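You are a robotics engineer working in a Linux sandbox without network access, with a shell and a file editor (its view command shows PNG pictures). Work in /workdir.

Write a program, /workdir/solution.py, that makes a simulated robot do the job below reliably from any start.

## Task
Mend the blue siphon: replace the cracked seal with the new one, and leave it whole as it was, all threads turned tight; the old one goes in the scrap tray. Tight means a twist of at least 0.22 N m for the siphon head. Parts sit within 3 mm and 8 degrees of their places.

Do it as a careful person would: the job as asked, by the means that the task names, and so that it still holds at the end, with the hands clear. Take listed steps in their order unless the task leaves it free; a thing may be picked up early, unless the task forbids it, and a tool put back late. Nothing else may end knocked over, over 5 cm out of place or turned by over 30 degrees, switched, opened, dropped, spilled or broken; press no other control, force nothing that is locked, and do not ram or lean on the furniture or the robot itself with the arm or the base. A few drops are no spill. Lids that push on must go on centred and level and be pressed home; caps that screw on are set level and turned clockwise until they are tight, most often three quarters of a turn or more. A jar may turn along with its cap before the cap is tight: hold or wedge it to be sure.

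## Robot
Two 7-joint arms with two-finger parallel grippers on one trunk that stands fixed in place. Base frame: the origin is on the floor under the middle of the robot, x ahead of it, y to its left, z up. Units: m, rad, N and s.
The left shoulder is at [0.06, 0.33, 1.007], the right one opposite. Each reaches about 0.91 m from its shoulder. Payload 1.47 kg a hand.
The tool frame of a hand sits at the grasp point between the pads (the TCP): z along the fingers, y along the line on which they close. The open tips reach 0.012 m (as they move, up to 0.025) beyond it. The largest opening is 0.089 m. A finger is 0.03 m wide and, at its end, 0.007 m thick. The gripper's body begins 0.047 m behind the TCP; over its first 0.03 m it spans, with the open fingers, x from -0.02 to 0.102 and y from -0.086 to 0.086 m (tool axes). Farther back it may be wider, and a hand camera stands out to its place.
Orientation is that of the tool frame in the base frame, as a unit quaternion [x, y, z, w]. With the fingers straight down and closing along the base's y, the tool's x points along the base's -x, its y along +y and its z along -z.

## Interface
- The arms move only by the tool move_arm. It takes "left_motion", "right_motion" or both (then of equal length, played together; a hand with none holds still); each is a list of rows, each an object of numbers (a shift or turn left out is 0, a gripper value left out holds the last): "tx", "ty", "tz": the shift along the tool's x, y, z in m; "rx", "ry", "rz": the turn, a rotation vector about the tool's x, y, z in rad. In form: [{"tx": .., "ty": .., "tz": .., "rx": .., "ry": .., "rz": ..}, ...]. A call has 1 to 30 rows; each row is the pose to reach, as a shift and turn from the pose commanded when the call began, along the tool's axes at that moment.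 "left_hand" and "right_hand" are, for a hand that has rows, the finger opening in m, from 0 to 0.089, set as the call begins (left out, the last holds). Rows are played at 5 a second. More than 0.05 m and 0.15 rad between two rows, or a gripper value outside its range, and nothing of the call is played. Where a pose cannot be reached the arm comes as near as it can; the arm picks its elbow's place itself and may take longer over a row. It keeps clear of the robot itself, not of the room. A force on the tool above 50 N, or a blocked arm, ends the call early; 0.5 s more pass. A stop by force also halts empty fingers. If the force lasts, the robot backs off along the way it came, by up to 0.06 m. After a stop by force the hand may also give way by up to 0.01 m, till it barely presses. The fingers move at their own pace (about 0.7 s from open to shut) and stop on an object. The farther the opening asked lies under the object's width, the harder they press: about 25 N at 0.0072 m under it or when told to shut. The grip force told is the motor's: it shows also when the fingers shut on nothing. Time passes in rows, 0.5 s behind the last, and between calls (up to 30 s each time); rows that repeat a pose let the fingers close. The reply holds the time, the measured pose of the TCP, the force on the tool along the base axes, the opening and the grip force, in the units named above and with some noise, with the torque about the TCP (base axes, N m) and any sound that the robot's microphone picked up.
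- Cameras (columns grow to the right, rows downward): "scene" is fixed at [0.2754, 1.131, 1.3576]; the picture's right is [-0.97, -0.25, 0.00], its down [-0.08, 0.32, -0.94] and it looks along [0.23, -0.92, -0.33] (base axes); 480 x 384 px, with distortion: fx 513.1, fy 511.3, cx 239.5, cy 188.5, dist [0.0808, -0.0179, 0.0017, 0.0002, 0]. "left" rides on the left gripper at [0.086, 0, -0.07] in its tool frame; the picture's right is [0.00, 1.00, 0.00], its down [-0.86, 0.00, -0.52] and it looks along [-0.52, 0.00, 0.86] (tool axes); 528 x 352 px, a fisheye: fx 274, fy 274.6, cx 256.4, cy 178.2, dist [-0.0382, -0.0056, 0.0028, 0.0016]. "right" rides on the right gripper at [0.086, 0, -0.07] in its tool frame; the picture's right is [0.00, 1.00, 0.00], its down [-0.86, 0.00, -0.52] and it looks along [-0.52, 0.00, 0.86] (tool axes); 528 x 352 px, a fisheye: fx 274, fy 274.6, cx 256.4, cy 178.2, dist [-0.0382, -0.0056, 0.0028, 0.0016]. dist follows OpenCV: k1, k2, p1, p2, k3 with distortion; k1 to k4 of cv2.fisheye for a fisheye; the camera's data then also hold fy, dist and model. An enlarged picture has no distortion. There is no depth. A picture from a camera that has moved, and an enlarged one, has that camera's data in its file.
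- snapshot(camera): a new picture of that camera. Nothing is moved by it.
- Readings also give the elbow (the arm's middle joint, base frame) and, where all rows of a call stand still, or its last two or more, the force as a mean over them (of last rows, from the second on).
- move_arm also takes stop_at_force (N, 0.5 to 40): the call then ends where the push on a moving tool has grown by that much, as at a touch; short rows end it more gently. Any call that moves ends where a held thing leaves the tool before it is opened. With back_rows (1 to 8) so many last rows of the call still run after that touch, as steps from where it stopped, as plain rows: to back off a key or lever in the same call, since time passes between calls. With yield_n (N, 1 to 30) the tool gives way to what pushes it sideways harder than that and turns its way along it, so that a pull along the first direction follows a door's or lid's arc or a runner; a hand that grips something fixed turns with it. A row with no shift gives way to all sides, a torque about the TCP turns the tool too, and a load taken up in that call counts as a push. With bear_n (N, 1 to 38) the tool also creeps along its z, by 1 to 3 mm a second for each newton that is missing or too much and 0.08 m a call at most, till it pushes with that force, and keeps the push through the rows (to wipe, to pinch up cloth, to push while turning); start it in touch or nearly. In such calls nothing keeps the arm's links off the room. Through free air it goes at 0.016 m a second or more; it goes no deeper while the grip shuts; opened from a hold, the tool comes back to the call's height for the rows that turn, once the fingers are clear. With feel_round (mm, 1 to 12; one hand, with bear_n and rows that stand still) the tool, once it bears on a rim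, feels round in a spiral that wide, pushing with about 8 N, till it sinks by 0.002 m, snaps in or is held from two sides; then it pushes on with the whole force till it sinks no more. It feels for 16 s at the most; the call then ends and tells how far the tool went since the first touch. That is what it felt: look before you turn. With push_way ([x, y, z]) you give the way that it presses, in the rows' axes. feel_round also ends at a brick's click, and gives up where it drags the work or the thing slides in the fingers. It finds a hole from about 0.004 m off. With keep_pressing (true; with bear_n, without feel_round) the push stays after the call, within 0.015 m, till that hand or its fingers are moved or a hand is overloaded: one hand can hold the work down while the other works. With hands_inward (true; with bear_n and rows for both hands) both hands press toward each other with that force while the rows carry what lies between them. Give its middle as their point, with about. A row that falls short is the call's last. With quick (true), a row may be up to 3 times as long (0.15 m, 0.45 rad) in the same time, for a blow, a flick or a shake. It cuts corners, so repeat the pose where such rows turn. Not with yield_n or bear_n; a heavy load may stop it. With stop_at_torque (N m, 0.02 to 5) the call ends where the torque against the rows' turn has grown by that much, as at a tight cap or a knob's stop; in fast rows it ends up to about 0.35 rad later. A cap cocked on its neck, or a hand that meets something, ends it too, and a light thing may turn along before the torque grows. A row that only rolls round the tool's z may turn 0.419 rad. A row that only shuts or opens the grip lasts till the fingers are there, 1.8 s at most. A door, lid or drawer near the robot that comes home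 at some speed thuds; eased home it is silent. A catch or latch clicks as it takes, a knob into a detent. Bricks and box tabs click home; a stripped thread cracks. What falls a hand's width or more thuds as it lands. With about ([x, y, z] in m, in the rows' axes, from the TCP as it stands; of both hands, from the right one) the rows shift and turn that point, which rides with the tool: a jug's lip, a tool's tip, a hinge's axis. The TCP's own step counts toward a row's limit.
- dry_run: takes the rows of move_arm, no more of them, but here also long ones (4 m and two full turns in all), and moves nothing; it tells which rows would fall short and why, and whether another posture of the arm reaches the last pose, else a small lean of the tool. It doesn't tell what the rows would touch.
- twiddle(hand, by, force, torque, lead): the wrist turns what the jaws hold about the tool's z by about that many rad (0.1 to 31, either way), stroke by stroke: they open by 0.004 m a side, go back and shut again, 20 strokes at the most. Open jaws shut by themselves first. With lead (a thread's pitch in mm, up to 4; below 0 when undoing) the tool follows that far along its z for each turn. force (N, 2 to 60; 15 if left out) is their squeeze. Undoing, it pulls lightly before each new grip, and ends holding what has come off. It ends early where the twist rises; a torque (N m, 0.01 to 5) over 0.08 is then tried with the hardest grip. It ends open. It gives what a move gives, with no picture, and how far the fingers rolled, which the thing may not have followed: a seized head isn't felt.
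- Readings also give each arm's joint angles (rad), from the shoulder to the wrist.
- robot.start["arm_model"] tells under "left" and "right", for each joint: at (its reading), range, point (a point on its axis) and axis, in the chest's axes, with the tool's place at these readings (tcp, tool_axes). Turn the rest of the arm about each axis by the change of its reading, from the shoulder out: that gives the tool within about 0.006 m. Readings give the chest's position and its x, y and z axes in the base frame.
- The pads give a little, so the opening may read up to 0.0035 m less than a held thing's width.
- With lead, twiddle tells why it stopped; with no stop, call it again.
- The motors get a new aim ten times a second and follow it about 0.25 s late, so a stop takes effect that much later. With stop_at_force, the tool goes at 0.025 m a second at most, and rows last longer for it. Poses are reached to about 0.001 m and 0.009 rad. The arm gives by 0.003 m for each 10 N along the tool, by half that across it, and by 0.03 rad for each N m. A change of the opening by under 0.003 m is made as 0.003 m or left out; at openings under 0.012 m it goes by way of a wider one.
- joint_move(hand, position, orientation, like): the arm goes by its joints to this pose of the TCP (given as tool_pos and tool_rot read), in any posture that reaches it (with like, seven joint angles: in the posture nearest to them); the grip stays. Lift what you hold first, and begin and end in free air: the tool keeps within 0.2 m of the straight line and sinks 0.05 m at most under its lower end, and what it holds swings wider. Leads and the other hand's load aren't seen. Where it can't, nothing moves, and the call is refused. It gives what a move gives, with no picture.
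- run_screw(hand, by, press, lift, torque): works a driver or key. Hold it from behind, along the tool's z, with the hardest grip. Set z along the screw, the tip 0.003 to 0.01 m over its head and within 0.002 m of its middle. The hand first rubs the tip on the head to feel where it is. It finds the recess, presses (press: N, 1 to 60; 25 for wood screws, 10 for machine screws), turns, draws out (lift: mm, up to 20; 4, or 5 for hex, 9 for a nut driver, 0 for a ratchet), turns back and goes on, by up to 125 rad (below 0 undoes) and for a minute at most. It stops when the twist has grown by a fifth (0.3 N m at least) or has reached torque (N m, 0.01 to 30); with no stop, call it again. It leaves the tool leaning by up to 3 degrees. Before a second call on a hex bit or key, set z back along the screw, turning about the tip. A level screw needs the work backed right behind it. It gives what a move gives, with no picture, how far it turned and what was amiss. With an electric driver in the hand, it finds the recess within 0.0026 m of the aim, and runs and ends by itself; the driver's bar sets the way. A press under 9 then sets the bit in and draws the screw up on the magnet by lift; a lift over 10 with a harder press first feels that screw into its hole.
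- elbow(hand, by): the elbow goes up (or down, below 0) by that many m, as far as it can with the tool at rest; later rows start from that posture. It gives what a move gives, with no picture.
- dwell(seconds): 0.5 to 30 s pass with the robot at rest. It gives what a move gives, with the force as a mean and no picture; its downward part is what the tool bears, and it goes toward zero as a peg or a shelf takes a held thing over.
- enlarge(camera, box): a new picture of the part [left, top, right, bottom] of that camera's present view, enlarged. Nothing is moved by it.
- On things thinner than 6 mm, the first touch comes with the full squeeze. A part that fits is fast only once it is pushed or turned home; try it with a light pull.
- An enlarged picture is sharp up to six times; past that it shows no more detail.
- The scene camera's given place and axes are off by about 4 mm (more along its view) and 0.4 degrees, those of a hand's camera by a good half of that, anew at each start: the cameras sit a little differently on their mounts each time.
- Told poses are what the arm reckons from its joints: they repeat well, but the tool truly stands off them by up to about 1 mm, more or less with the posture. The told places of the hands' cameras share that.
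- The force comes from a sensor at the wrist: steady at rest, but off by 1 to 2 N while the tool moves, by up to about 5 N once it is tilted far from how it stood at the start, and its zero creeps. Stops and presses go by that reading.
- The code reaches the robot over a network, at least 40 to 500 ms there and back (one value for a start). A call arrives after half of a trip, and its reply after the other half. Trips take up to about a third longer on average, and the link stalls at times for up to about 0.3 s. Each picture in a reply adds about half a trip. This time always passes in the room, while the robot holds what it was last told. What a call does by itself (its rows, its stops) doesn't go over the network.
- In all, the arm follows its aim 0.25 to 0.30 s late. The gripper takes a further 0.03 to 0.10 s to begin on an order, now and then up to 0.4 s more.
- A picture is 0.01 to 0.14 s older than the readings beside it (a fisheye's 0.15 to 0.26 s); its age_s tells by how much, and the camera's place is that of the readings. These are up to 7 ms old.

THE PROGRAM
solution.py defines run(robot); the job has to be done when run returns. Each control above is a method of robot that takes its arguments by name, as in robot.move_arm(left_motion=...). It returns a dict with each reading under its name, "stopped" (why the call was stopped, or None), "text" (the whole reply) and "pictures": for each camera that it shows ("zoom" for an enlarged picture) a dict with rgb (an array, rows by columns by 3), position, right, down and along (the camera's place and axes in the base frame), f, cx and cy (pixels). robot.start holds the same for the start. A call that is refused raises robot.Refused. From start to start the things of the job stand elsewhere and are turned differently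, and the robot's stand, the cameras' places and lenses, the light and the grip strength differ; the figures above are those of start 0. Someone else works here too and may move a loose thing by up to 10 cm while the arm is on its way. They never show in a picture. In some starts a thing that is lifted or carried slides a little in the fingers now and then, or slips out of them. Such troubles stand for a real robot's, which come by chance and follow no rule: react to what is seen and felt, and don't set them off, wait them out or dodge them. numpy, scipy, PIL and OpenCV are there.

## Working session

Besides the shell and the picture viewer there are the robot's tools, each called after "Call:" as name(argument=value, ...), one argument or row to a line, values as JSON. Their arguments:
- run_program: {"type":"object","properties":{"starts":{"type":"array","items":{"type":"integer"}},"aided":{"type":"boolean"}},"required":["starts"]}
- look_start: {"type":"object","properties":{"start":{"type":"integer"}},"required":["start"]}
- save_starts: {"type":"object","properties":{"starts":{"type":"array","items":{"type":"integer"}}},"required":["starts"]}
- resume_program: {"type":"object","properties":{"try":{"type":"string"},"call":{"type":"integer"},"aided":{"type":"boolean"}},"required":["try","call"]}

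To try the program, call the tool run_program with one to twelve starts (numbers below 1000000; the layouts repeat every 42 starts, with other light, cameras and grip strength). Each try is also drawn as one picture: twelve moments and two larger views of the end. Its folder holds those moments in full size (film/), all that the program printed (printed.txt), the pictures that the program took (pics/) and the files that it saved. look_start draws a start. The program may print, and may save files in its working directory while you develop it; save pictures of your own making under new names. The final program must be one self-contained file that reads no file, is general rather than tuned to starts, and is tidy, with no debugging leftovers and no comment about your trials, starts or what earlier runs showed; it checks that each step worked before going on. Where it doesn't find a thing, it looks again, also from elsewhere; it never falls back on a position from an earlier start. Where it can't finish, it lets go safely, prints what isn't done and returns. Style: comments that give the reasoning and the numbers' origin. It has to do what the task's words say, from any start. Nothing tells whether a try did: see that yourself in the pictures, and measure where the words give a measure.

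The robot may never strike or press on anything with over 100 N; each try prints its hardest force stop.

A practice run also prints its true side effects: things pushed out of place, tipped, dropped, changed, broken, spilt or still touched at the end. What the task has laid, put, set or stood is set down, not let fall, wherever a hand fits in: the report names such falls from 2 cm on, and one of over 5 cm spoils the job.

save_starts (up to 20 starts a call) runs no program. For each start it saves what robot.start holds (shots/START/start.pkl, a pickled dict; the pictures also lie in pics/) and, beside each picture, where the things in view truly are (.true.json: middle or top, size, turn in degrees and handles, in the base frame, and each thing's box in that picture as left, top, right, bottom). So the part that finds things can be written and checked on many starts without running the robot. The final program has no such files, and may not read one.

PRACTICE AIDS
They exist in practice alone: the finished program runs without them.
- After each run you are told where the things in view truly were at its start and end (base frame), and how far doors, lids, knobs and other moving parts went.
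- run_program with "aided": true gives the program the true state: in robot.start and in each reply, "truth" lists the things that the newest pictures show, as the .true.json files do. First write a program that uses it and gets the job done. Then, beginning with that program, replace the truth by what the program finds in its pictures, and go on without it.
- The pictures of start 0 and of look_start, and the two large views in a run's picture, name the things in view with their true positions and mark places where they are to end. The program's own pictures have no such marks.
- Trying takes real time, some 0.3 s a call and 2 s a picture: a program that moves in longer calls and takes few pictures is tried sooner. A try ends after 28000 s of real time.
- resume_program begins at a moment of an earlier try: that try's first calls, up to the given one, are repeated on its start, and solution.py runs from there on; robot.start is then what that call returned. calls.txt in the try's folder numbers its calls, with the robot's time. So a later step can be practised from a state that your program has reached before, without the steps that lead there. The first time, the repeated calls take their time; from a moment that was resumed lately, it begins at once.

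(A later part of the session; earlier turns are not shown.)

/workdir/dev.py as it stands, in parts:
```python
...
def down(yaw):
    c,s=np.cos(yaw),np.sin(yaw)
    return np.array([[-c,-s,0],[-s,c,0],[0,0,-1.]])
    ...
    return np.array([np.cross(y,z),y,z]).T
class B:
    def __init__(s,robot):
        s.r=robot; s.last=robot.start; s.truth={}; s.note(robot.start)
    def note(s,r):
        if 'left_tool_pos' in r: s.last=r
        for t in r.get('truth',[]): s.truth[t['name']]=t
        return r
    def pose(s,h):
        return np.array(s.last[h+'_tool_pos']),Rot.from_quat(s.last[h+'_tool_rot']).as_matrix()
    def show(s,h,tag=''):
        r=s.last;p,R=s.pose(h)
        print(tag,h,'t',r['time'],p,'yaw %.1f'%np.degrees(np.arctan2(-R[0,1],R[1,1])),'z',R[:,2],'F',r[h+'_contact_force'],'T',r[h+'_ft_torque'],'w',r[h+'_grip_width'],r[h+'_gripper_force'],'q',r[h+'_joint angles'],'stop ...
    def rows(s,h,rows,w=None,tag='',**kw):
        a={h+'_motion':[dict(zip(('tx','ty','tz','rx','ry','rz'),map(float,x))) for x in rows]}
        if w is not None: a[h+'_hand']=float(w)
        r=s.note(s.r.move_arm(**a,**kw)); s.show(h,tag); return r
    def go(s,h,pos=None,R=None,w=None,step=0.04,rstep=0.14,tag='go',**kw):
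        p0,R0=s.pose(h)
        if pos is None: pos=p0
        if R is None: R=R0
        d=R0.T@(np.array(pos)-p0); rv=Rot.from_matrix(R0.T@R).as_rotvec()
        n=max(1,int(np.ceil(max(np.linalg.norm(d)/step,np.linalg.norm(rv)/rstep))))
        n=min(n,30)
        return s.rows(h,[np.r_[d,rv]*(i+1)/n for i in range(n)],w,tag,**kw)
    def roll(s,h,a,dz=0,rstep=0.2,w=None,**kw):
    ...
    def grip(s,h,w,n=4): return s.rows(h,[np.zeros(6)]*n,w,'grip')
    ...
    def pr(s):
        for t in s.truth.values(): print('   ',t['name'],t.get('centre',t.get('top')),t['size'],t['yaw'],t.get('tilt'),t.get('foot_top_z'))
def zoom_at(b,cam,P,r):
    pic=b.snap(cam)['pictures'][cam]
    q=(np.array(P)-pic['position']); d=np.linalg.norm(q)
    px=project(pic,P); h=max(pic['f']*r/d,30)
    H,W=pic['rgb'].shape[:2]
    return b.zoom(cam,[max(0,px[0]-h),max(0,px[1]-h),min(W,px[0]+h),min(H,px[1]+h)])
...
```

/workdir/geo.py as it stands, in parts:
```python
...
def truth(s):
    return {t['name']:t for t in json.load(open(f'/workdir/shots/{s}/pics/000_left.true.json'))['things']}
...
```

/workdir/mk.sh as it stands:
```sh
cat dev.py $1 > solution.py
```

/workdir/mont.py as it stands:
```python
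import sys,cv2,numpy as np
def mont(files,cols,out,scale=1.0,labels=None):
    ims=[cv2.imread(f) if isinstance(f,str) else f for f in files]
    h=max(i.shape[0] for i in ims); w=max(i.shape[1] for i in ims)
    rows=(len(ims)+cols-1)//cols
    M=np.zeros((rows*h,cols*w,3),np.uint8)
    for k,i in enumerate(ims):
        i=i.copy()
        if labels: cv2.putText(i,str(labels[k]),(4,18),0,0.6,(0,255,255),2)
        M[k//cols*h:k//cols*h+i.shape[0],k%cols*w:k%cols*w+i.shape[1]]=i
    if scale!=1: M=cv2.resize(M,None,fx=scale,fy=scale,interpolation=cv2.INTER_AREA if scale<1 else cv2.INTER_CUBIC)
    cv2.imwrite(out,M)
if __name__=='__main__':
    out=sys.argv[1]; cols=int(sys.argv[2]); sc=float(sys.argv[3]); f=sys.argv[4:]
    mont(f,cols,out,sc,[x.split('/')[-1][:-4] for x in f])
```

View /workdir/my/a.png

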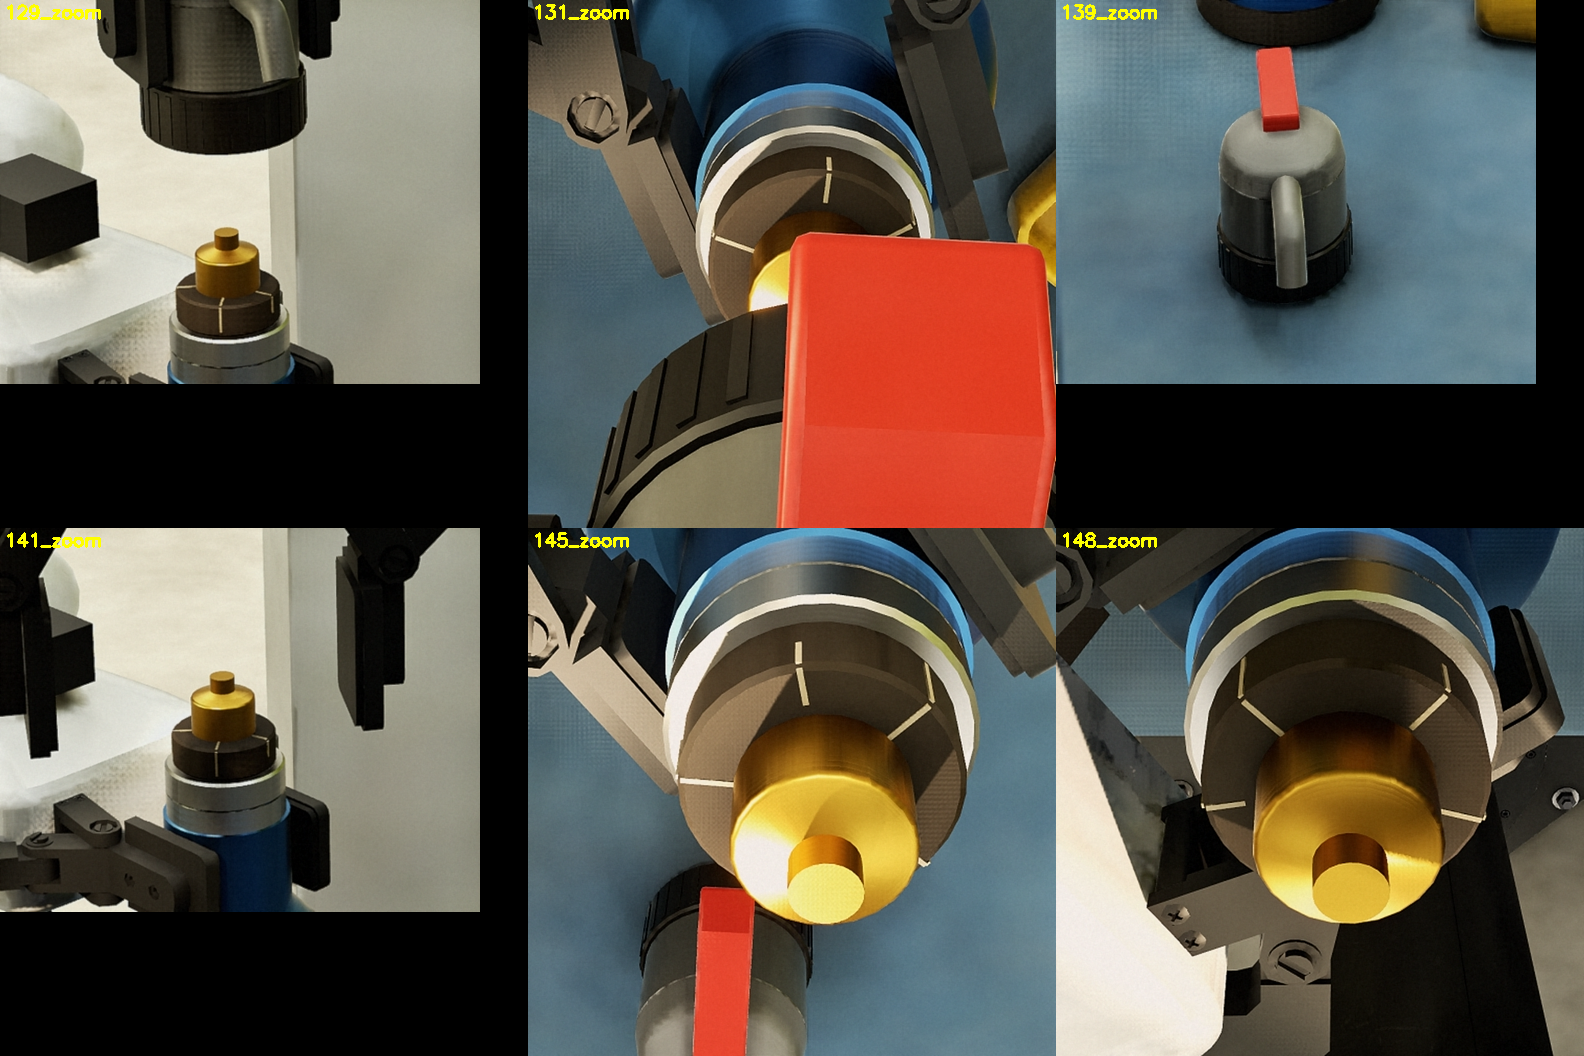

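```bash
cd /workdir; python3 - <<'E'
s=open('dev.py').read()
s=s.replace("""s.note(robot.start)
""","""s.note(robot.start); s.cmd={h:s.pose(h) for h in ('left','right')}
""")
s=s.replace("""        r=s.note(s.r.move_arm(**a,**kw)); s.show(h,tag); return r""",
"""        r=s.note(s.r.move_arm(**a,**kw))
        p0,R0=s.cmd[h]; x=np.array(rows[-1],float); p,R=s.pose(h)
        if r['stopped'] or any('reach' in k for k in r) or 'bear_n' in kw or 'yield_n' in kw:
            d=R0@x[:3]; rv=x[3:]
            if r['stopped'] and 'bear_n' not in kw and np.linalg.norm(d)>0.004:
                f=(p-p0)@d/(d@d); s.cmd[h]=(p0+d*f,R0@Rot.from_rotvec(rv*f).as_matrix())
            else: s.cmd[h]=(p,R)
        else: s.cmd[h]=(p0+R0@x[:3],R0@Rot.from_rotvec(x[3:]).as_matrix())
        s.show(h,tag); return r""")
s=s.replace("""        p0,R0=s.pose(h)
        if pos is None""","""        p0,R0=s.cmd[h]
        if pos is None""")
s=s.replace("""'z',R[:,2],""","""'err',((p-s.cmd[h][0])*1000).round(1),(Rot.from_matrix(R@s.cmd[h][1].T).as_rotvec()*1000).round(0),""")
s=s.replace("""'q',r[h+'_joint angles'],'stop',r['stopped']""","""*(['q',r[h+'_joint angles']] if s.q else []),(r['stopped'] or '')[:90]""").replace("class B:","class B:\n    q=False")
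s=s.replace("""'yaw %.1f'""","""'yaw %.1f'""").replace("print(tag,h,'t',r['time']","print(tag,h[0],r['time']")
s=s.replace("for t in s.truth.values(): print(","for t in s.truth.values():\n            if t['name'].split()[-1] in ('seal','valve','head','flask'): print(")
open('dev.py','w').write(s)
E
cat > e5.py <<'E'
def run(robot):
    b=B(robot)
    F=np.array([0.5150,0.0624,0]); R=down(np.radians(-90))
    b.go('right',F+[0,0,0.985],R,w=0.05)
    print(robot.dry_run(right_motion=[{'tz':0.01}])['text'])
    b.go('right',F+[0,0,0.9565],R,step=0.005,stop_at_force=4)
    b.grip('right',0.01)
    zoom_at(b,'scene',F+[0,0,0.93],0.04)
    for i in range(10):
        b.rows('right',[[0,0,-0.001,0,0,0]]*3)
    b.go('right',F+[0,0,0.99],R,step=0.005)
    zoom_at(b,'scene',F+[0,0,0.95],0.04); zoom_at(b,'right',F+[0,0,0.95],0.04); b.pr()
    P=np.array([0.585,-0.09,0])
    b.go('right',P+[0,0,0.99],R)
    b.go('right',P+[0,0,0.785],R)
    b.go('right',P+[0,0,0.765],R,step=0.001,stop_at_force=2)
    b.grip('right',0.05)
    b.go('right',P+[0,0,0.83],R)
    zoom_at(b,'scene',P+[0,0,0.75],0.04); zoom_at(b,'right',P+[0,0,0.75],0.03); b.pr()
    b.go('right',P+[0,0,0.99],R)
    b.go('right',F+[0,0,0.985],R,w=0.06)
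    zoom_at(b,'right',F+[0,0,0.93],0.03)
    b.go('right',F+[0,0,0.9445],R,step=0.005,stop_at_force=4)
    b.grip('right',0.022)
    zoom_at(b,'scene',F+[0,0,0.93],0.04)
    for i in range(14):
        b.rows('right',[[0,0,-0.001,0,0,0]]*3)
    b.go('right',F+[0,0,0.99],R,step=0.005)
    zoom_at(b,'scene',F+[0,0,0.95],0.04); zoom_at(b,'right',F+[0,0,0.94],0.04); b.pr()
E
sh mk.sh e5.py
```

```text
(no output)
```

Call:
resume_program(
  try="009_start5",
  call=116,
  aided=true,
)

```text
start 5: the program ran to its end; ended at 233 s after 57 calls; force stops 0; side effects: ss bottle is still touched; ss worn is still touched; picture: runs/010_start5/film.png
truly, at the start (base frame, m): siphon flask middle [0.515, 0.063, 0.829], turned -113.0 degrees; new seal middle [0.661, -0.113, 0.753], turned -63.0 degrees; siphon head middle [0.515, 0.063, 0.938], turned -113.0 degrees; scrap top [0.658, 0.035, 0.744], turned 66.0 degrees
truly, at the end (base frame, m): siphon flask middle [0.515, 0.062, 0.829], turned -116.0 degrees; new seal middle [0.672, -0.114, 0.753], turned -67.0 degrees; brass valve middle [0.585, -0.091, 0.752], turned -116.0 degrees; siphon head middle [0.49, -0.12, 0.775], turned -94.0 degrees; cracked seal middle [0.516, 0.062, 0.966], turned -115.0 degrees; scrap top [0.658, 0.035, 0.744], turned 66.0 degrees; scrap tray middle [0.658, 0.035, 0.754], turned 66.0 degrees; spares dish middle [0.673, -0.114, 0.746], turned -67.0 degrees; grate bar middle [0.52, -0.33, 0.757], turned 0.0 degrees; grate bar middle [0.484, -0.33, 0.757], turned 0.0 degrees; grate bar middle [0.556, -0.33, 0.757], turned 0.0 degrees; grate bar middle [0.592, -0.33, 0.757], turned 0.0 degrees; bar rest middle [0.61, -0.33, 0.746], turned -90.0 degrees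; grate bar middle [0.628, -0.33, 0.757], turned 0.0 degrees; grate bar middle [0.664, -0.33, 0.757], turned 0.0 degrees
1, -0.8, 0.4] T [0.1, 0.01, 0.0] w 0.0275 13.8  []
 r 214.0 [0.5157 0.0625 0.9456] yaw -90.2 err [0.7 0.1 0.1] [-1. -1. -3.] F [0.2, -0.5, 0.0] T [0.07, 0.02, 0.0] w 0.0275 14.5  []
 r 215.2 [0.5155 0.0623 0.9466] yaw -90.2 err [ 0.5 -0.1  0.1] [-1. -1. -3.] F [0.1, -0.3, -0.2] T [0.05, 0.01, 0.0] w 0.0275 14.2  []
 r 216.4 [0.5155 0.0625 0.9475] yaw -90.2 err [0.5 0.1 0. ] [-1. -1. -3.] F [0.1, -0.3, -0.2] T [0.04, 0.02, 0.0] w 0.0275 14.5  []
 r 217.7 [0.5156 0.0624 0.9485] yaw -90.2 err [0.6 0.  0. ] [-1. -1. -3.] F [0.0, -0.2, -0.3] T [0.04, -0.01, 0.0] w 0.0275 14.8  []
 r 218.9 [0.5155 0.0623 0.9495] yaw -90.2 err [ 0.5 -0.1  0. ] [-1. -1. -3.] F [0.2, -0.1, -0.2] T [0.02, 0.03, -0.01] w 0.0275 14.0  []
 r 220.2 [0.5156 0.0622 0.9503] yaw -90.2 err [ 0.6 -0.2 -0.2] [-1. -1. -3.] F [0.0, -0.2, -0.3] T [0.03, 0.01, -0.01] w 0.0275 14.6  []
 r 221.4 [0.5156 0.0624 0.9514] yaw -90.2 err [ 0.6  0.  -0.1] [-1. -1. -3.] F [0.3, 0.0, -0.3] T [0.01, 0.04, -0.01] w 0.0275 14.8  []
 r 222.7 [0.5156 0.0624 0.9523] yaw -90.2 err [ 0.6  0.  -0.2] [-1. -1. -3.] F [0.4, -0.3, -0.1] T [0.04, 0.06, -0.01] w 0.0275 14.7  []
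 r 223.9 [0.5157 0.0625 0.9536] yaw -90.2 err [0.7 0.1 0.1] [-1. -1. -3.] F [0.2, -0.2, -0.2] T [0.03, 0.02, -0.01] w 0.0275 14.6  []
 r 225.2 [0.5156 0.0623 0.9547] yaw -90.2 err [ 0.6 -0.1  0.2] [-1. -1. -3.] F [-0.1, -0.1, -0.2] T [0.01, -0.01, -0.01] w 0.0275 14.0  []
 r 226.4 [0.5158 0.0622 0.9557] yaw -90.2 err [ 0.8 -0.2  0.2] [-1. -1. -3.] F [-0.1, -0.3, -0.2] T [0.05, -0.01, -0.02] w 0.0275 14.9  []
 r 227.7 [0.5158 0.0621 0.9567] yaw -90.2 err [ 0.8 -0.3  0.2] [-1. -1. -3.] F [0.0, -0.1, -0.1] T [0.02, -0.01, -0.01] w 0.0275 14.7  []
 r 228.9 [0.5158 0.0625 0.9576] yaw -90.2 err [0.8 0.1 0.1] [-1. -1. -3.] F [0.1, -0.3, 0.1] T [0.05, 0.0, -0.01] w 0.0275 14.5  []
 r 230.1 [0.5159 0.0623 0.9588] yaw -90.2 err [ 0.9 -0.1  0.3] [-1. -1. -3.] F [0.2, -0.2, -0.1] T [0.04, 0.03, -0.01] w 0.0275 14.1  []
go r 232.2 [0.5161 0.0621 0.9903] yaw -90.2 err [ 1.1 -0.3  0.3] [-1. -1. -3.] F [0.2, -0.3, -0.2] T [0.05, 0.03, -0.01] w 0.0275 14.5  []
    siphon flask [0.515, 0.062, 0.829] [0.088, 0.088, 0.178] -116.0 0 [0.74, 0.918]
    new seal [0.672, -0.114, 0.753] [0.034, 0.034, 0.018] -67.0 0 [0.744, 0.762]
    siphon head [0.49, -0.12, 0.775] [0.117, 0.052, 0.07] -94.0 0 [0.74, 0.81]
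    brass valve [0.585, -0.091, 0.752] [0.021, 0.021, 0.025] -116.0 0 [0.74, 0.765]
    cracked seal [0.516, 0.062, 0.966] [0.034, 0.034, 0.018] -115.0 0 [0.957, 0.975]
```

```bash
cd /workdir; cut -c1-190 runs/010_start5/printed.txt; tail -3 runs/010_start5/calls.txt; python3 mont.py my/a.png 3 1 $(ls runs/010_start5/pics/*zoom.png | tail -n 9)
```

```text
go r 175.6 [0.516  0.0618 0.985 ] yaw -90.0 err [ 1.  -0.6  0. ] [-3. -6. -0.] F [0.0, 0.0, 0.1] T [0.0, 0.01, 0.0] w 0.0499 0.0  []
every row is in reach
go r 177.5 [0.5155 0.0627 0.9568] yaw -90.1 err [0.5 0.3 0.3] [ 0. -3. -1.] F [0.1, -0.4, 0.5] T [0.06, 0.01, -0.01] w 0.0499 0.1  []
grip r 179.3 [0.5155 0.0627 0.9571] yaw -90.1 err [0.5 0.3 0.6] [ 0. -6. -1.] F [-0.2, -0.4, 0.7] T [0.1, -0.02, 0.0] w 0.0208 26.1  []
 r 180.8 [0.5155 0.0627 0.9582] yaw -90.1 err [0.5 0.3 0.7] [ 0. -6. -1.] F [-0.3, -0.3, 0.3] T [0.05, -0.03, -0.01] w 0.0208 26.7  []
 r 182.1 [0.5157 0.0627 0.9589] yaw -90.1 err [0.7 0.3 0.4] [ 0. -6. -1.] F [0.3, -0.7, 0.1] T [0.1, 0.04, -0.01] w 0.0208 25.8  []
 r 183.3 [0.5156 0.0628 0.9601] yaw -90.1 err [0.6 0.4 0.6] [ 0. -6. -1.] F [0.1, -0.3, 0.1] T [0.04, 0.01, 0.0] w 0.0208 25.9  []
 r 184.6 [0.5156 0.0627 0.9609] yaw -90.1 err [0.6 0.3 0.4] [ 0. -6. -1.] F [-0.1, -0.1, -0.4] T [0.02, -0.01, -0.01] w 0.0208 26.1  []
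 r 185.8 [0.5156 0.0627 0.962 ] yaw -90.1 err [0.6 0.3 0.5] [ 0. -6. -1.] F [0.2, -0.2, -0.4] T [0.03, 0.04, 0.0] w 0.0208 26.5  []
 r 187.0 [0.5152 0.0618 0.9627] yaw -90.1 err [ 0.2 -0.6  0.2] [ 0. -3. -1.] F [0.3, -0.2, 0.0] T [0.02, 0.05, -0.01] w 0.0208 26.9  []
 r 188.3 [0.5155 0.0628 0.9635] yaw -90.1 err [0.5 0.4 0. ] [ 0. -3. -1.] F [0.1, -0.1, -0.3] T [0.02, 0.02, -0.01] w 0.0208 26.8  []
 r 189.5 [0.5155 0.0629 0.9646] yaw -90.1 err [0.5 0.5 0.1] [ 0. -6. -1.] F [0.1, -0.1, -0.3] T [0.02, 0.01, -0.01] w 0.0208 25.9  []
 r 190.8 [0.5157 0.0628 0.9656] yaw -90.1 err [0.7 0.4 0.1] [ 0. -6. -1.] F [0.1, -0.1, -0.4] T [0.02, 0.02, -0.01] w 0.0208 26.0  []
 r 192.0 [0.5155 0.0628 0.9667] yaw -90.1 err [0.5 0.4 0.2] [ 0. -6. -1.] F [-0.1, -0.3, -0.4] T [0.04, -0.02, -0.01] w 0.0208 26.6  []
go r 193.6 [0.5155 0.0621 0.9907] yaw -90.1 err [ 0.5 -0.3  0.7] [ 0. -6. -1.] F [0.0, -0.1, -0.2] T [0.0, 0.0, 0.0] w 0.0208 26.4  []
    siphon flask [0.515, 0.062, 0.829] [0.088, 0.088, 0.178] -116.0 0 [0.74, 0.918]
    new seal [0.661, -0.113, 0.753] [0.034, 0.034, 0.018] -63.0 0 [0.744, 0.762]
    siphon head [0.49, -0.12, 0.775] [0.117, 0.052, 0.07] -94.0 0 [0.74, 0.81]
    brass valve [0.516, 0.062, 0.969] [0.021, 0.021, 0.025] -116.0 0 [0.956, 0.981]
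    cracked seal [0.515, 0.062, 0.92] [0.034, 0.034, 0.018] -116.0 0 [0.911, 0.929]
go r 195.8 [ 0.5846 -0.0905  0.9902] yaw -90.1 err [-0.4 -0.5  0.2] [ 0. -3. -1.] F [0.4, -0.3, -0.7] T [0.04, 0.06, -0.01] w 0.0208 26.7  []
go r 197.6 [ 0.5857 -0.0905  0.7856] yaw -90.2 err [ 0.7 -0.5  0.6] [-1. -1. -3.] F [0.2, -0.2, 0.3] T [0.03, 0.04, -0.01] w 0.0208 25.8  []
go r 201.2 [ 0.5852 -0.0903  0.7741] yaw -90.1 err [ 0.2 -0.3  0. ] [-3. -0. -1.] F [0.1, -0.4, 0.5] T [0.05, 0.03, -0.01] w 0.0208 26.4 stopped in row 15 (right hand): the force on the tool
grip r 203.0 [ 0.5852 -0.0903  0.7741] yaw -90.1 err [ 0.2 -0.3  0. ] [-3. -0. -1.] F [0.2, -0.4, -0.1] T [0.07, 0.04, -0.01] w 0.0496 0.1  []
go r 204.2 [ 0.5853 -0.0905  0.8308] yaw -90.1 err [ 0.3 -0.5  0.8] [-1. -1. -1.] F [0.2, -0.3, 0.0] T [0.04, 0.03, 0.0] w 0.0496 0.1  []
    siphon flask [0.515, 0.062, 0.829] [0.088, 0.088, 0.178] -116.0 0 [0.74, 0.918]
    new seal [0.672, -0.114, 0.753] [0.034, 0.034, 0.018] -67.0 0 [0.744, 0.762]
    siphon head [0.49, -0.12, 0.775] [0.117, 0.052, 0.07] -94.0 0 [0.74, 0.81]
    brass valve [0.585, -0.091, 0.752] [0.021, 0.021, 0.025] -116.0 0 [0.74, 0.765]
    cracked seal [0.515, 0.062, 0.92] [0.034, 0.034, 0.018] -116.0 0 [0.911, 0.929]
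go r 206.3 [ 0.5847 -0.0903  0.9894] yaw -90.1 err [-0.3 -0.3 -0.6] [-3. -0. -1.] F [0.2, 0.0, -0.2] T [0.01, 0.03, -0.01] w 0.0496 0.1  []
go r 208.0 [0.5161 0.0621 0.9853] yaw -90.2 err [ 1.1 -0.3  0.3] [-4. -4. -3.] F [0.1, -0.3, -0.2] T [0.06, 0.0, -0.01] w 0.0595 0.0  []
go r 210.7 [0.5153 0.0622 0.9436] yaw -90.2 err [ 0.3 -0.2 -0.9] [-1. -1. -3.] F [0.2, -0.2, 0.1] T [0.04, 0.02, 0.0] w 0.0595 0.1  []
grip r 212.5 [0.5155 0.0624 0.9444] yaw -90.2 err [ 0.5  0.  -0.1] [-1. -1. -3.] F [-0.1, -0.8, 0.4] T [0.1, 0.01, 0.0] w 0.0275 13.8  []
 r 214.0 [0.5157 0.0625 0.9456] yaw -90.2 err [0.7 0.1 0.1] [-1. -1. -3.] F [0.2, -0.5, 0.0] T [0.07, 0.02, 0.0] w 0.0275 14.5  []
 r 215.2 [0.5155 0.0623 0.9466] yaw -90.2 err [ 0.5 -0.1  0.1] [-1. -1. -3.] F [0.1, -0.3, -0.2] T [0.05, 0.01, 0.0] w 0.0275 14.2  []
 r 216.4 [0.5155 0.0625 0.9475] yaw -90.2 err [0.5 0.1 0. ] [-1. -1. -3.] F [0.1, -0.3, -0.2] T [0.04, 0.02, 0.0] w 0.0275 14.5  []
 r 217.7 [0.5156 0.0624 0.9485] yaw -90.2 err [0.6 0.  0. ] [-1. -1. -3.] F [0.0, -0.2, -0.3] T [0.04, -0.01, 0.0] w 0.0275 14.8  []
 r 218.9 [0.5155 0.0623 0.9495] yaw -90.2 err [ 0.5 -0.1  0. ] [-1. -1. -3.] F [0.2, -0.1, -0.2] T [0.02, 0.03, -0.01] w 0.0275 14.0  []
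 r 220.2 [0.5156 0.0622 0.9503] yaw -90.2 err [ 0.6 -0.2 -0.2] [-1. -1. -3.] F [0.0, -0.2, -0.3] T [0.03, 0.01, -0.01] w 0.0275 14.6  []
 r 221.4 [0.5156 0.0624 0.9514] yaw -90.2 err [ 0.6  0.  -0.1] [-1. -1. -3.] F [0.3, 0.0, -0.3] T [0.01, 0.04, -0.01] w 0.0275 14.8  []
 r 222.7 [0.5156 0.0624 0.9523] yaw -90.2 err [ 0.6  0.  -0.2] [-1. -1. -3.] F [0.4, -0.3, -0.1] T [0.04, 0.06, -0.01] w 0.0275 14.7  []
 r 223.9 [0.5157 0.0625 0.9536] yaw -90.2 err [0.7 0.1 0.1] [-1. -1. -3.] F [0.2, -0.2, -0.2] T [0.03, 0.02, -0.01] w 0.0275 14.6  []
 r 225.2 [0.5156 0.0623 0.9547] yaw -90.2 err [ 0.6 -0.1  0.2] [-1. -1. -3.] F [-0.1, -0.1, -0.2] T [0.01, -0.01, -0.01] w 0.0275 14.0  []
 r 226.4 [0.5158 0.0622 0.9557] yaw -90.2 err [ 0.8 -0.2  0.2] [-1. -1. -3.] F [-0.1, -0.3, -0.2] T [0.05, -0.01, -0.02] w 0.0275 14.9  []
 r 227.7 [0.5158 0.0621 0.9567] yaw -90.2 err [ 0.8 -0.3  0.2] [-1. -1. -3.] F [0.0, -0.1, -0.1] T [0.02, -0.01, -0.01] w 0.0275 14.7  []
 r 228.9 [0.5158 0.0625 0.9576] yaw -90.2 err [0.8 0.1 0.1] [-1. -1. -3.] F [0.1, -0.3, 0.1] T [0.05, 0.0, -0.01] w 0.0275 14.5  []
 r 230.1 [0.5159 0.0623 0.9588] yaw -90.2 err [ 0.9 -0.1  0.3] [-1. -1. -3.] F [0.2, -0.2, -0.1] T [0.04, 0.03, -0.01] w 0.0275 14.1  []
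go r 232.2 [0.5161 0.0621 0.9903] yaw -90.2 err [ 1.1 -0.3  0.3] [-1. -1. -3.] F [0.2, -0.3, -0.2] T [0.05, 0.03, -0.01] w 0.0275 14.5  []
    siphon flask [0.515, 0.062, 0.829] [0.088, 0.088, 0.178] -116.0 0 [0.74, 0.918]
    new seal [0.672, -0.114, 0.753] [0.034, 0.034, 0.018] -67.0 0 [0.744, 0.762]
    siphon head [0.49, -0.12, 0.775] [0.117, 0.052, 0.07] -94.0 0 [0.74, 0.81]
    brass valve [0.585, -0.091, 0.752] [0.021, 0.021, 0.025] -116.0 0 [0.74, 0.765]
    cracked seal [0.516, 0.062, 0.966] [0.034, 0.034, 0.018] -115.0 0 [0.957, 0.975]
171 232.4 s enlarge
172 232.5 s snapshot
173 232.6 s enlarge
```

View /workdir/my/a.png

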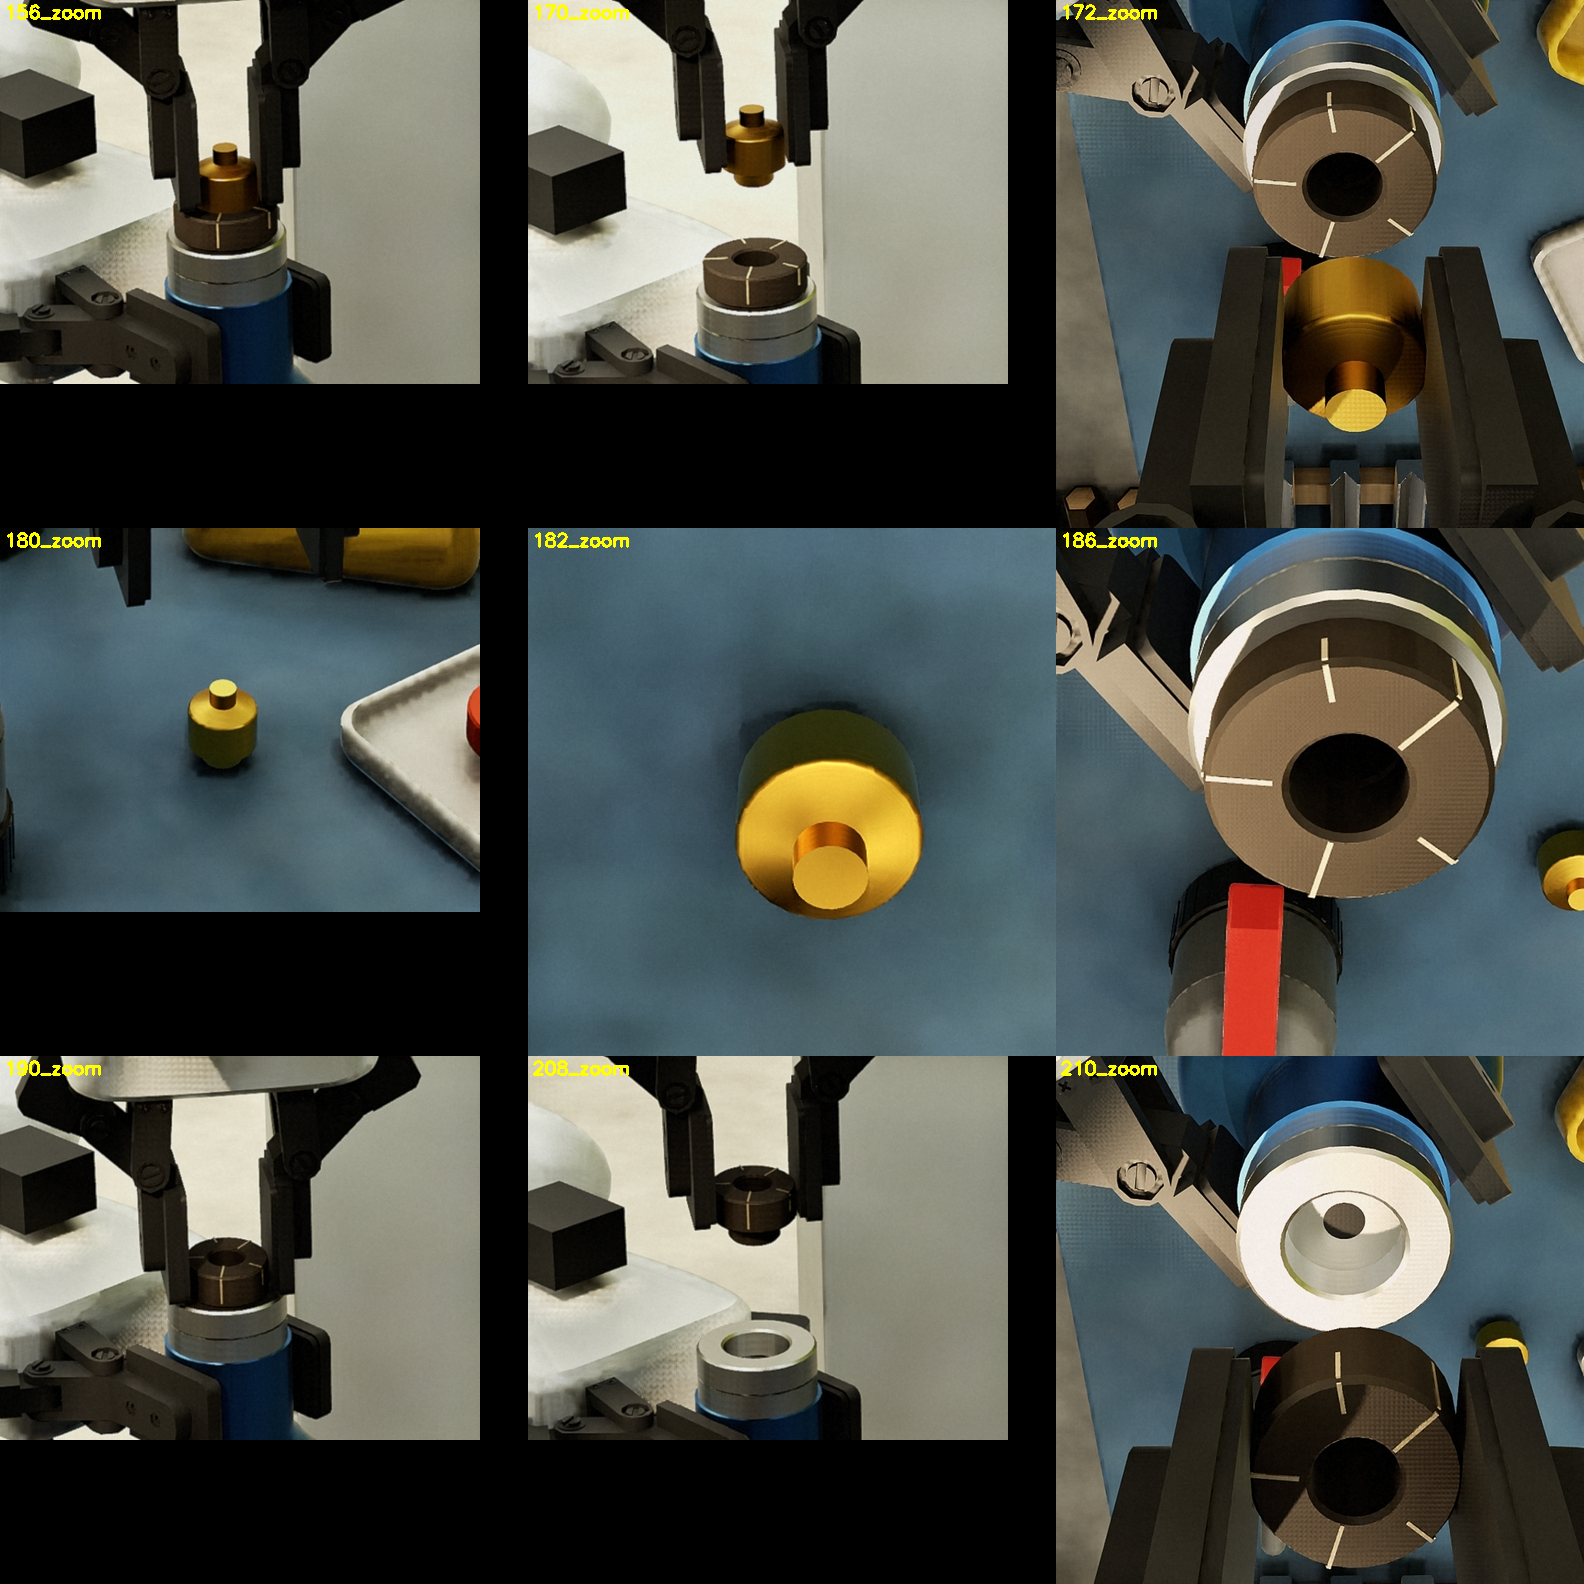

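```bash
cd /workdir; cat > e6.py <<'E'
def run(robot):
    b=B(robot)
    F=np.array([0.5150,0.0624,0]); R=down(np.radians(-90))
    T=np.array([0.658,0.035,0]); RT=down(np.radians(66-180))
    b.go('right',T+[0,0,0.99],RT)
    b.go('right',T+[0,0,0.79],RT)
    b.go('right',T+[0,0,0.77],RT,step=0.001,stop_at_force=2)
    b.grip('right',0.046)
    b.go('right',T+[0,0,0.85],RT)
    zoom_at(b,'right',T+[0,0,0.75],0.06)
    S=np.array([0.672,-0.114,0])
    b.go('right',S+[0,0,0.83],R,w=0.05)
    zoom_at(b,'right',S+[0,0,0.755],0.03)
    b.go('right',S+[0,0,0.7775],R,step=0.005,stop_at_force=3)
    b.grip('right',0.024)
    b.go('right',S+[0,0,0.98],R)
    b.go('right',F+[0,0,0.98],R)
    zoom_at(b,'right',F+[0,0,0.935],0.035); b.pr()
    b.go('right',F+[0,0,0.957],R)
    for i in range(15):
        r=b.rows('right',[[0,0,0.001,0,0,0]]*3)
        if r['right_contact_force'][2]>5: break
    b.grip('right',0.05)
    b.go('right',F+[0,0,0.985],R)
    zoom_at(b,'right',F+[0,0,0.93],0.03); b.pr()
    P=np.array([0.585,-0.091,0])
    b.go('right',P+[0,0,0.985],R,w=0.036)
    b.go('right',P+[0,0,0.80],R)
    b.go('right',P+[0,0,0.774],R,step=0.005,stop_at_force=3)
    b.grip('right',0.01)
    b.go('right',P+[0,0,0.985],R)
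    b.go('right',F+[0,0,0.985],R)
    zoom_at(b,'right',F+[0,0,0.94],0.035); b.pr()
    b.go('right',F+[0,0,0.966],R)
    for i in range(15):
        r=b.rows('right',[[0,0,0.001,0,0,0]]*3)
        if r['right_contact_force'][2]>4: break
    b.grip('right',0.04)
    b.go('right',F+[0,0,0.995],R)
    zoom_at(b,'right',F+[0,0,0.93],0.03); b.pr()
    H=np.array([0.49,-0.12,0]); RH=down(np.radians(-94))
    b.go('right',H+[0,0,0.995],RH,w=0.075)
    b.go('right',H+[0,0,0.85],RH)
    b.go('right',H+[0,0,0.783],RH,step=0.01,stop_at_force=3)
    b.grip('right',0.03)
    b.go('right',H+[0,0,1.01],RH)
    b.go('right',F+[0,0,1.01],down(np.radians(-10)))
    zoom_at(b,'right',F+[0,0,0.94],0.05); b.pr()
E
sh mk.sh e6.py
```

```text
(no output)
```

Call:
resume_program(
  try="010_start5",
  call=169,
  aided=true,
)

```text
start 5: the program ran to its end; ended at 322 s after 68 calls; force stops 0; side effects: ss bottle is still touched; ss head is still touched; picture: runs/011_start5/film.png
truly, at the start (base frame, m): siphon flask middle [0.515, 0.063, 0.829], turned -113.0 degrees; new seal middle [0.661, -0.113, 0.753], turned -63.0 degrees; siphon head middle [0.515, 0.063, 0.938], turned -113.0 degrees; scrap top [0.658, 0.035, 0.744], turned 66.0 degrees
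truly, at the end (base frame, m): siphon flask middle [0.515, 0.063, 0.829], turned -116.0 degrees; new seal middle [0.515, 0.063, 0.92], turned -67.0 degrees; brass valve middle [0.515, 0.064, 0.936], turned -116.0 degrees; siphon head middle [0.516, 0.063, 1.0], turned -10.0 degrees; cracked seal middle [0.659, 0.036, 0.753], turned -139.0 degrees; scrap top [0.658, 0.035, 0.744], turned 66.0 degrees; scrap tray middle [0.658, 0.035, 0.754], turned 66.0 degrees; spares dish middle [0.672, -0.114, 0.746], turned -67.0 degrees; grate bar middle [0.52, -0.33, 0.757], turned 0.0 degrees; grate bar middle [0.484, -0.33, 0.757], turned 0.0 degrees; grate bar middle [0.556, -0.33, 0.757], turned 0.0 degrees; grate bar middle [0.592, -0.33, 0.757], turned 0.0 degrees; bar rest middle [0.61, -0.33, 0.746], turned -90.0 degrees; grate bar middle [0.628, -0.33, 0.757], turned 0.0 degrees; grate bar middle [0.664, -0.33, 0.757], turned 0.0 degrees
.04, 0.0] w 0.0208 27.8  []
 r 301.4 [0.5148 0.0631 0.9561] yaw -90.2 err [-0.2  0.7 -1.9] [ 3. -3. -3.] F [0.2, -0.1, -0.1] T [0.01, 0.02, 0.0] w 0.0208 27.9  []
 r 302.6 [0.5148 0.0631 0.9562] yaw -90.2 err [-0.2  0.7 -0.8] [ 3. -3. -3.] F [0.2, -0.3, -0.1] T [0.04, 0.02, 0.0] w 0.0208 28.2  []
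 r 303.9 [0.5149 0.0633 0.9558] yaw -90.2 err [-0.1  0.9 -0.2] [ 3. -3. -3.] F [-0.4, -0.8, 2.5] T [0.06, 0.02, 0.01] w 0.0208 28.2  []
 r 305.1 [0.5149 0.0633 0.9558] yaw -90.2 err [-0.1  0.9  0.8] [ 3. -3. -3.] F [-0.4, -1.3, 4.1] T [0.04, 0.08, 0.0] w 0.0208 27.8  []
grip r 307.2 [0.5149 0.0633 0.9558] yaw -90.2 err [-0.1  0.9  0.8] [ 3. -3. -3.] F [0.4, -0.1, 0.1] T [0.01, 0.05, 0.0] w 0.0397 0.2  []
go r 308.2 [0.5149 0.063  0.9934] yaw -90.2 err [-0.1  0.6 -1.6] [ 3. -3. -3.] F [0.3, -0.2, -0.3] T [0.04, 0.03, 0.0] w 0.0397 0.1  []
    siphon flask [0.515, 0.063, 0.829] [0.088, 0.088, 0.178] -116.0 0 [0.74, 0.918]
    new seal [0.515, 0.063, 0.92] [0.034, 0.034, 0.018] -67.0 0 [0.911, 0.929]
    brass valve [0.515, 0.064, 0.936] [0.021, 0.021, 0.025] -116.0 0 [0.923, 0.948]
    siphon head [0.49, -0.12, 0.775] [0.117, 0.052, 0.07] -94.0 0 [0.74, 0.81]
    cracked seal [0.659, 0.036, 0.753] [0.034, 0.034, 0.018] -139.0 0 [0.744, 0.762]
go r 310.9 [ 0.4894 -0.1194  0.9934] yaw -94.0 err [-0.6  0.6 -1.6] [-0. -3.  0.] F [0.3, 0.0, 0.0] T [0.01, 0.03, 0.0] w 0.0742 0.1  []
go r 312.4 [ 0.4906 -0.1195  0.848 ] yaw -94.0 err [ 0.6  0.5 -2. ] [-2. -4.  0.] F [0.4, -0.1, 0.3] T [0.02, 0.06, 0.0] w 0.0742 0.0  []
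go r 315.7 [ 0.4904 -0.1196  0.7807] yaw -94.0 err [ 0.4  0.4 -2.3] [-0. -3.  0.] F [0.5, -0.4, 0.0] T [0.05, 0.07, 0.0] w 0.0742 0.0  []
grip r 317.5 [ 0.4914 -0.119   0.7829] yaw -94.0 err [ 1.4  1.  -0.1] [-0. -3.  0.] F [0.1, -0.3, 4.1] T [0.07, 0.15, 0.0] w 0.0486 27.5  []
go r 319.4 [ 0.4896 -0.1193  1.0086] yaw -94.0 err [-0.4  0.7 -1.4] [-0. -3.  0.] F [0.6, -0.1, -0.6] T [0.02, 0.08, -0.01] w 0.0486 27.7  []
go r 322.2 [0.5152 0.0631 1.0084] yaw -10.2 err [ 0.2  0.7 -1.6] [ 2. -4. -4.] F [0.5, 0.2, -0.7] T [-0.03, 0.06, -0.01] w 0.0486 27.1  []
    siphon flask [0.515, 0.063, 0.829] [0.088, 0.088, 0.178] -116.0 0 [0.74, 0.918]
    new seal [0.515, 0.063, 0.92] [0.034, 0.034, 0.018] -67.0 0 [0.911, 0.929]
    brass valve [0.515, 0.064, 0.936] [0.021, 0.021, 0.025] -116.0 0 [0.923, 0.948]
    siphon head [0.516, 0.063, 1.0] [0.117, 0.052, 0.07] -10.0 0 [0.965, 1.035]
    cracked seal [0.659, 0.036, 0.753] [0.034, 0.034, 0.018] -139.0 0 [0.744, 0.762]
```

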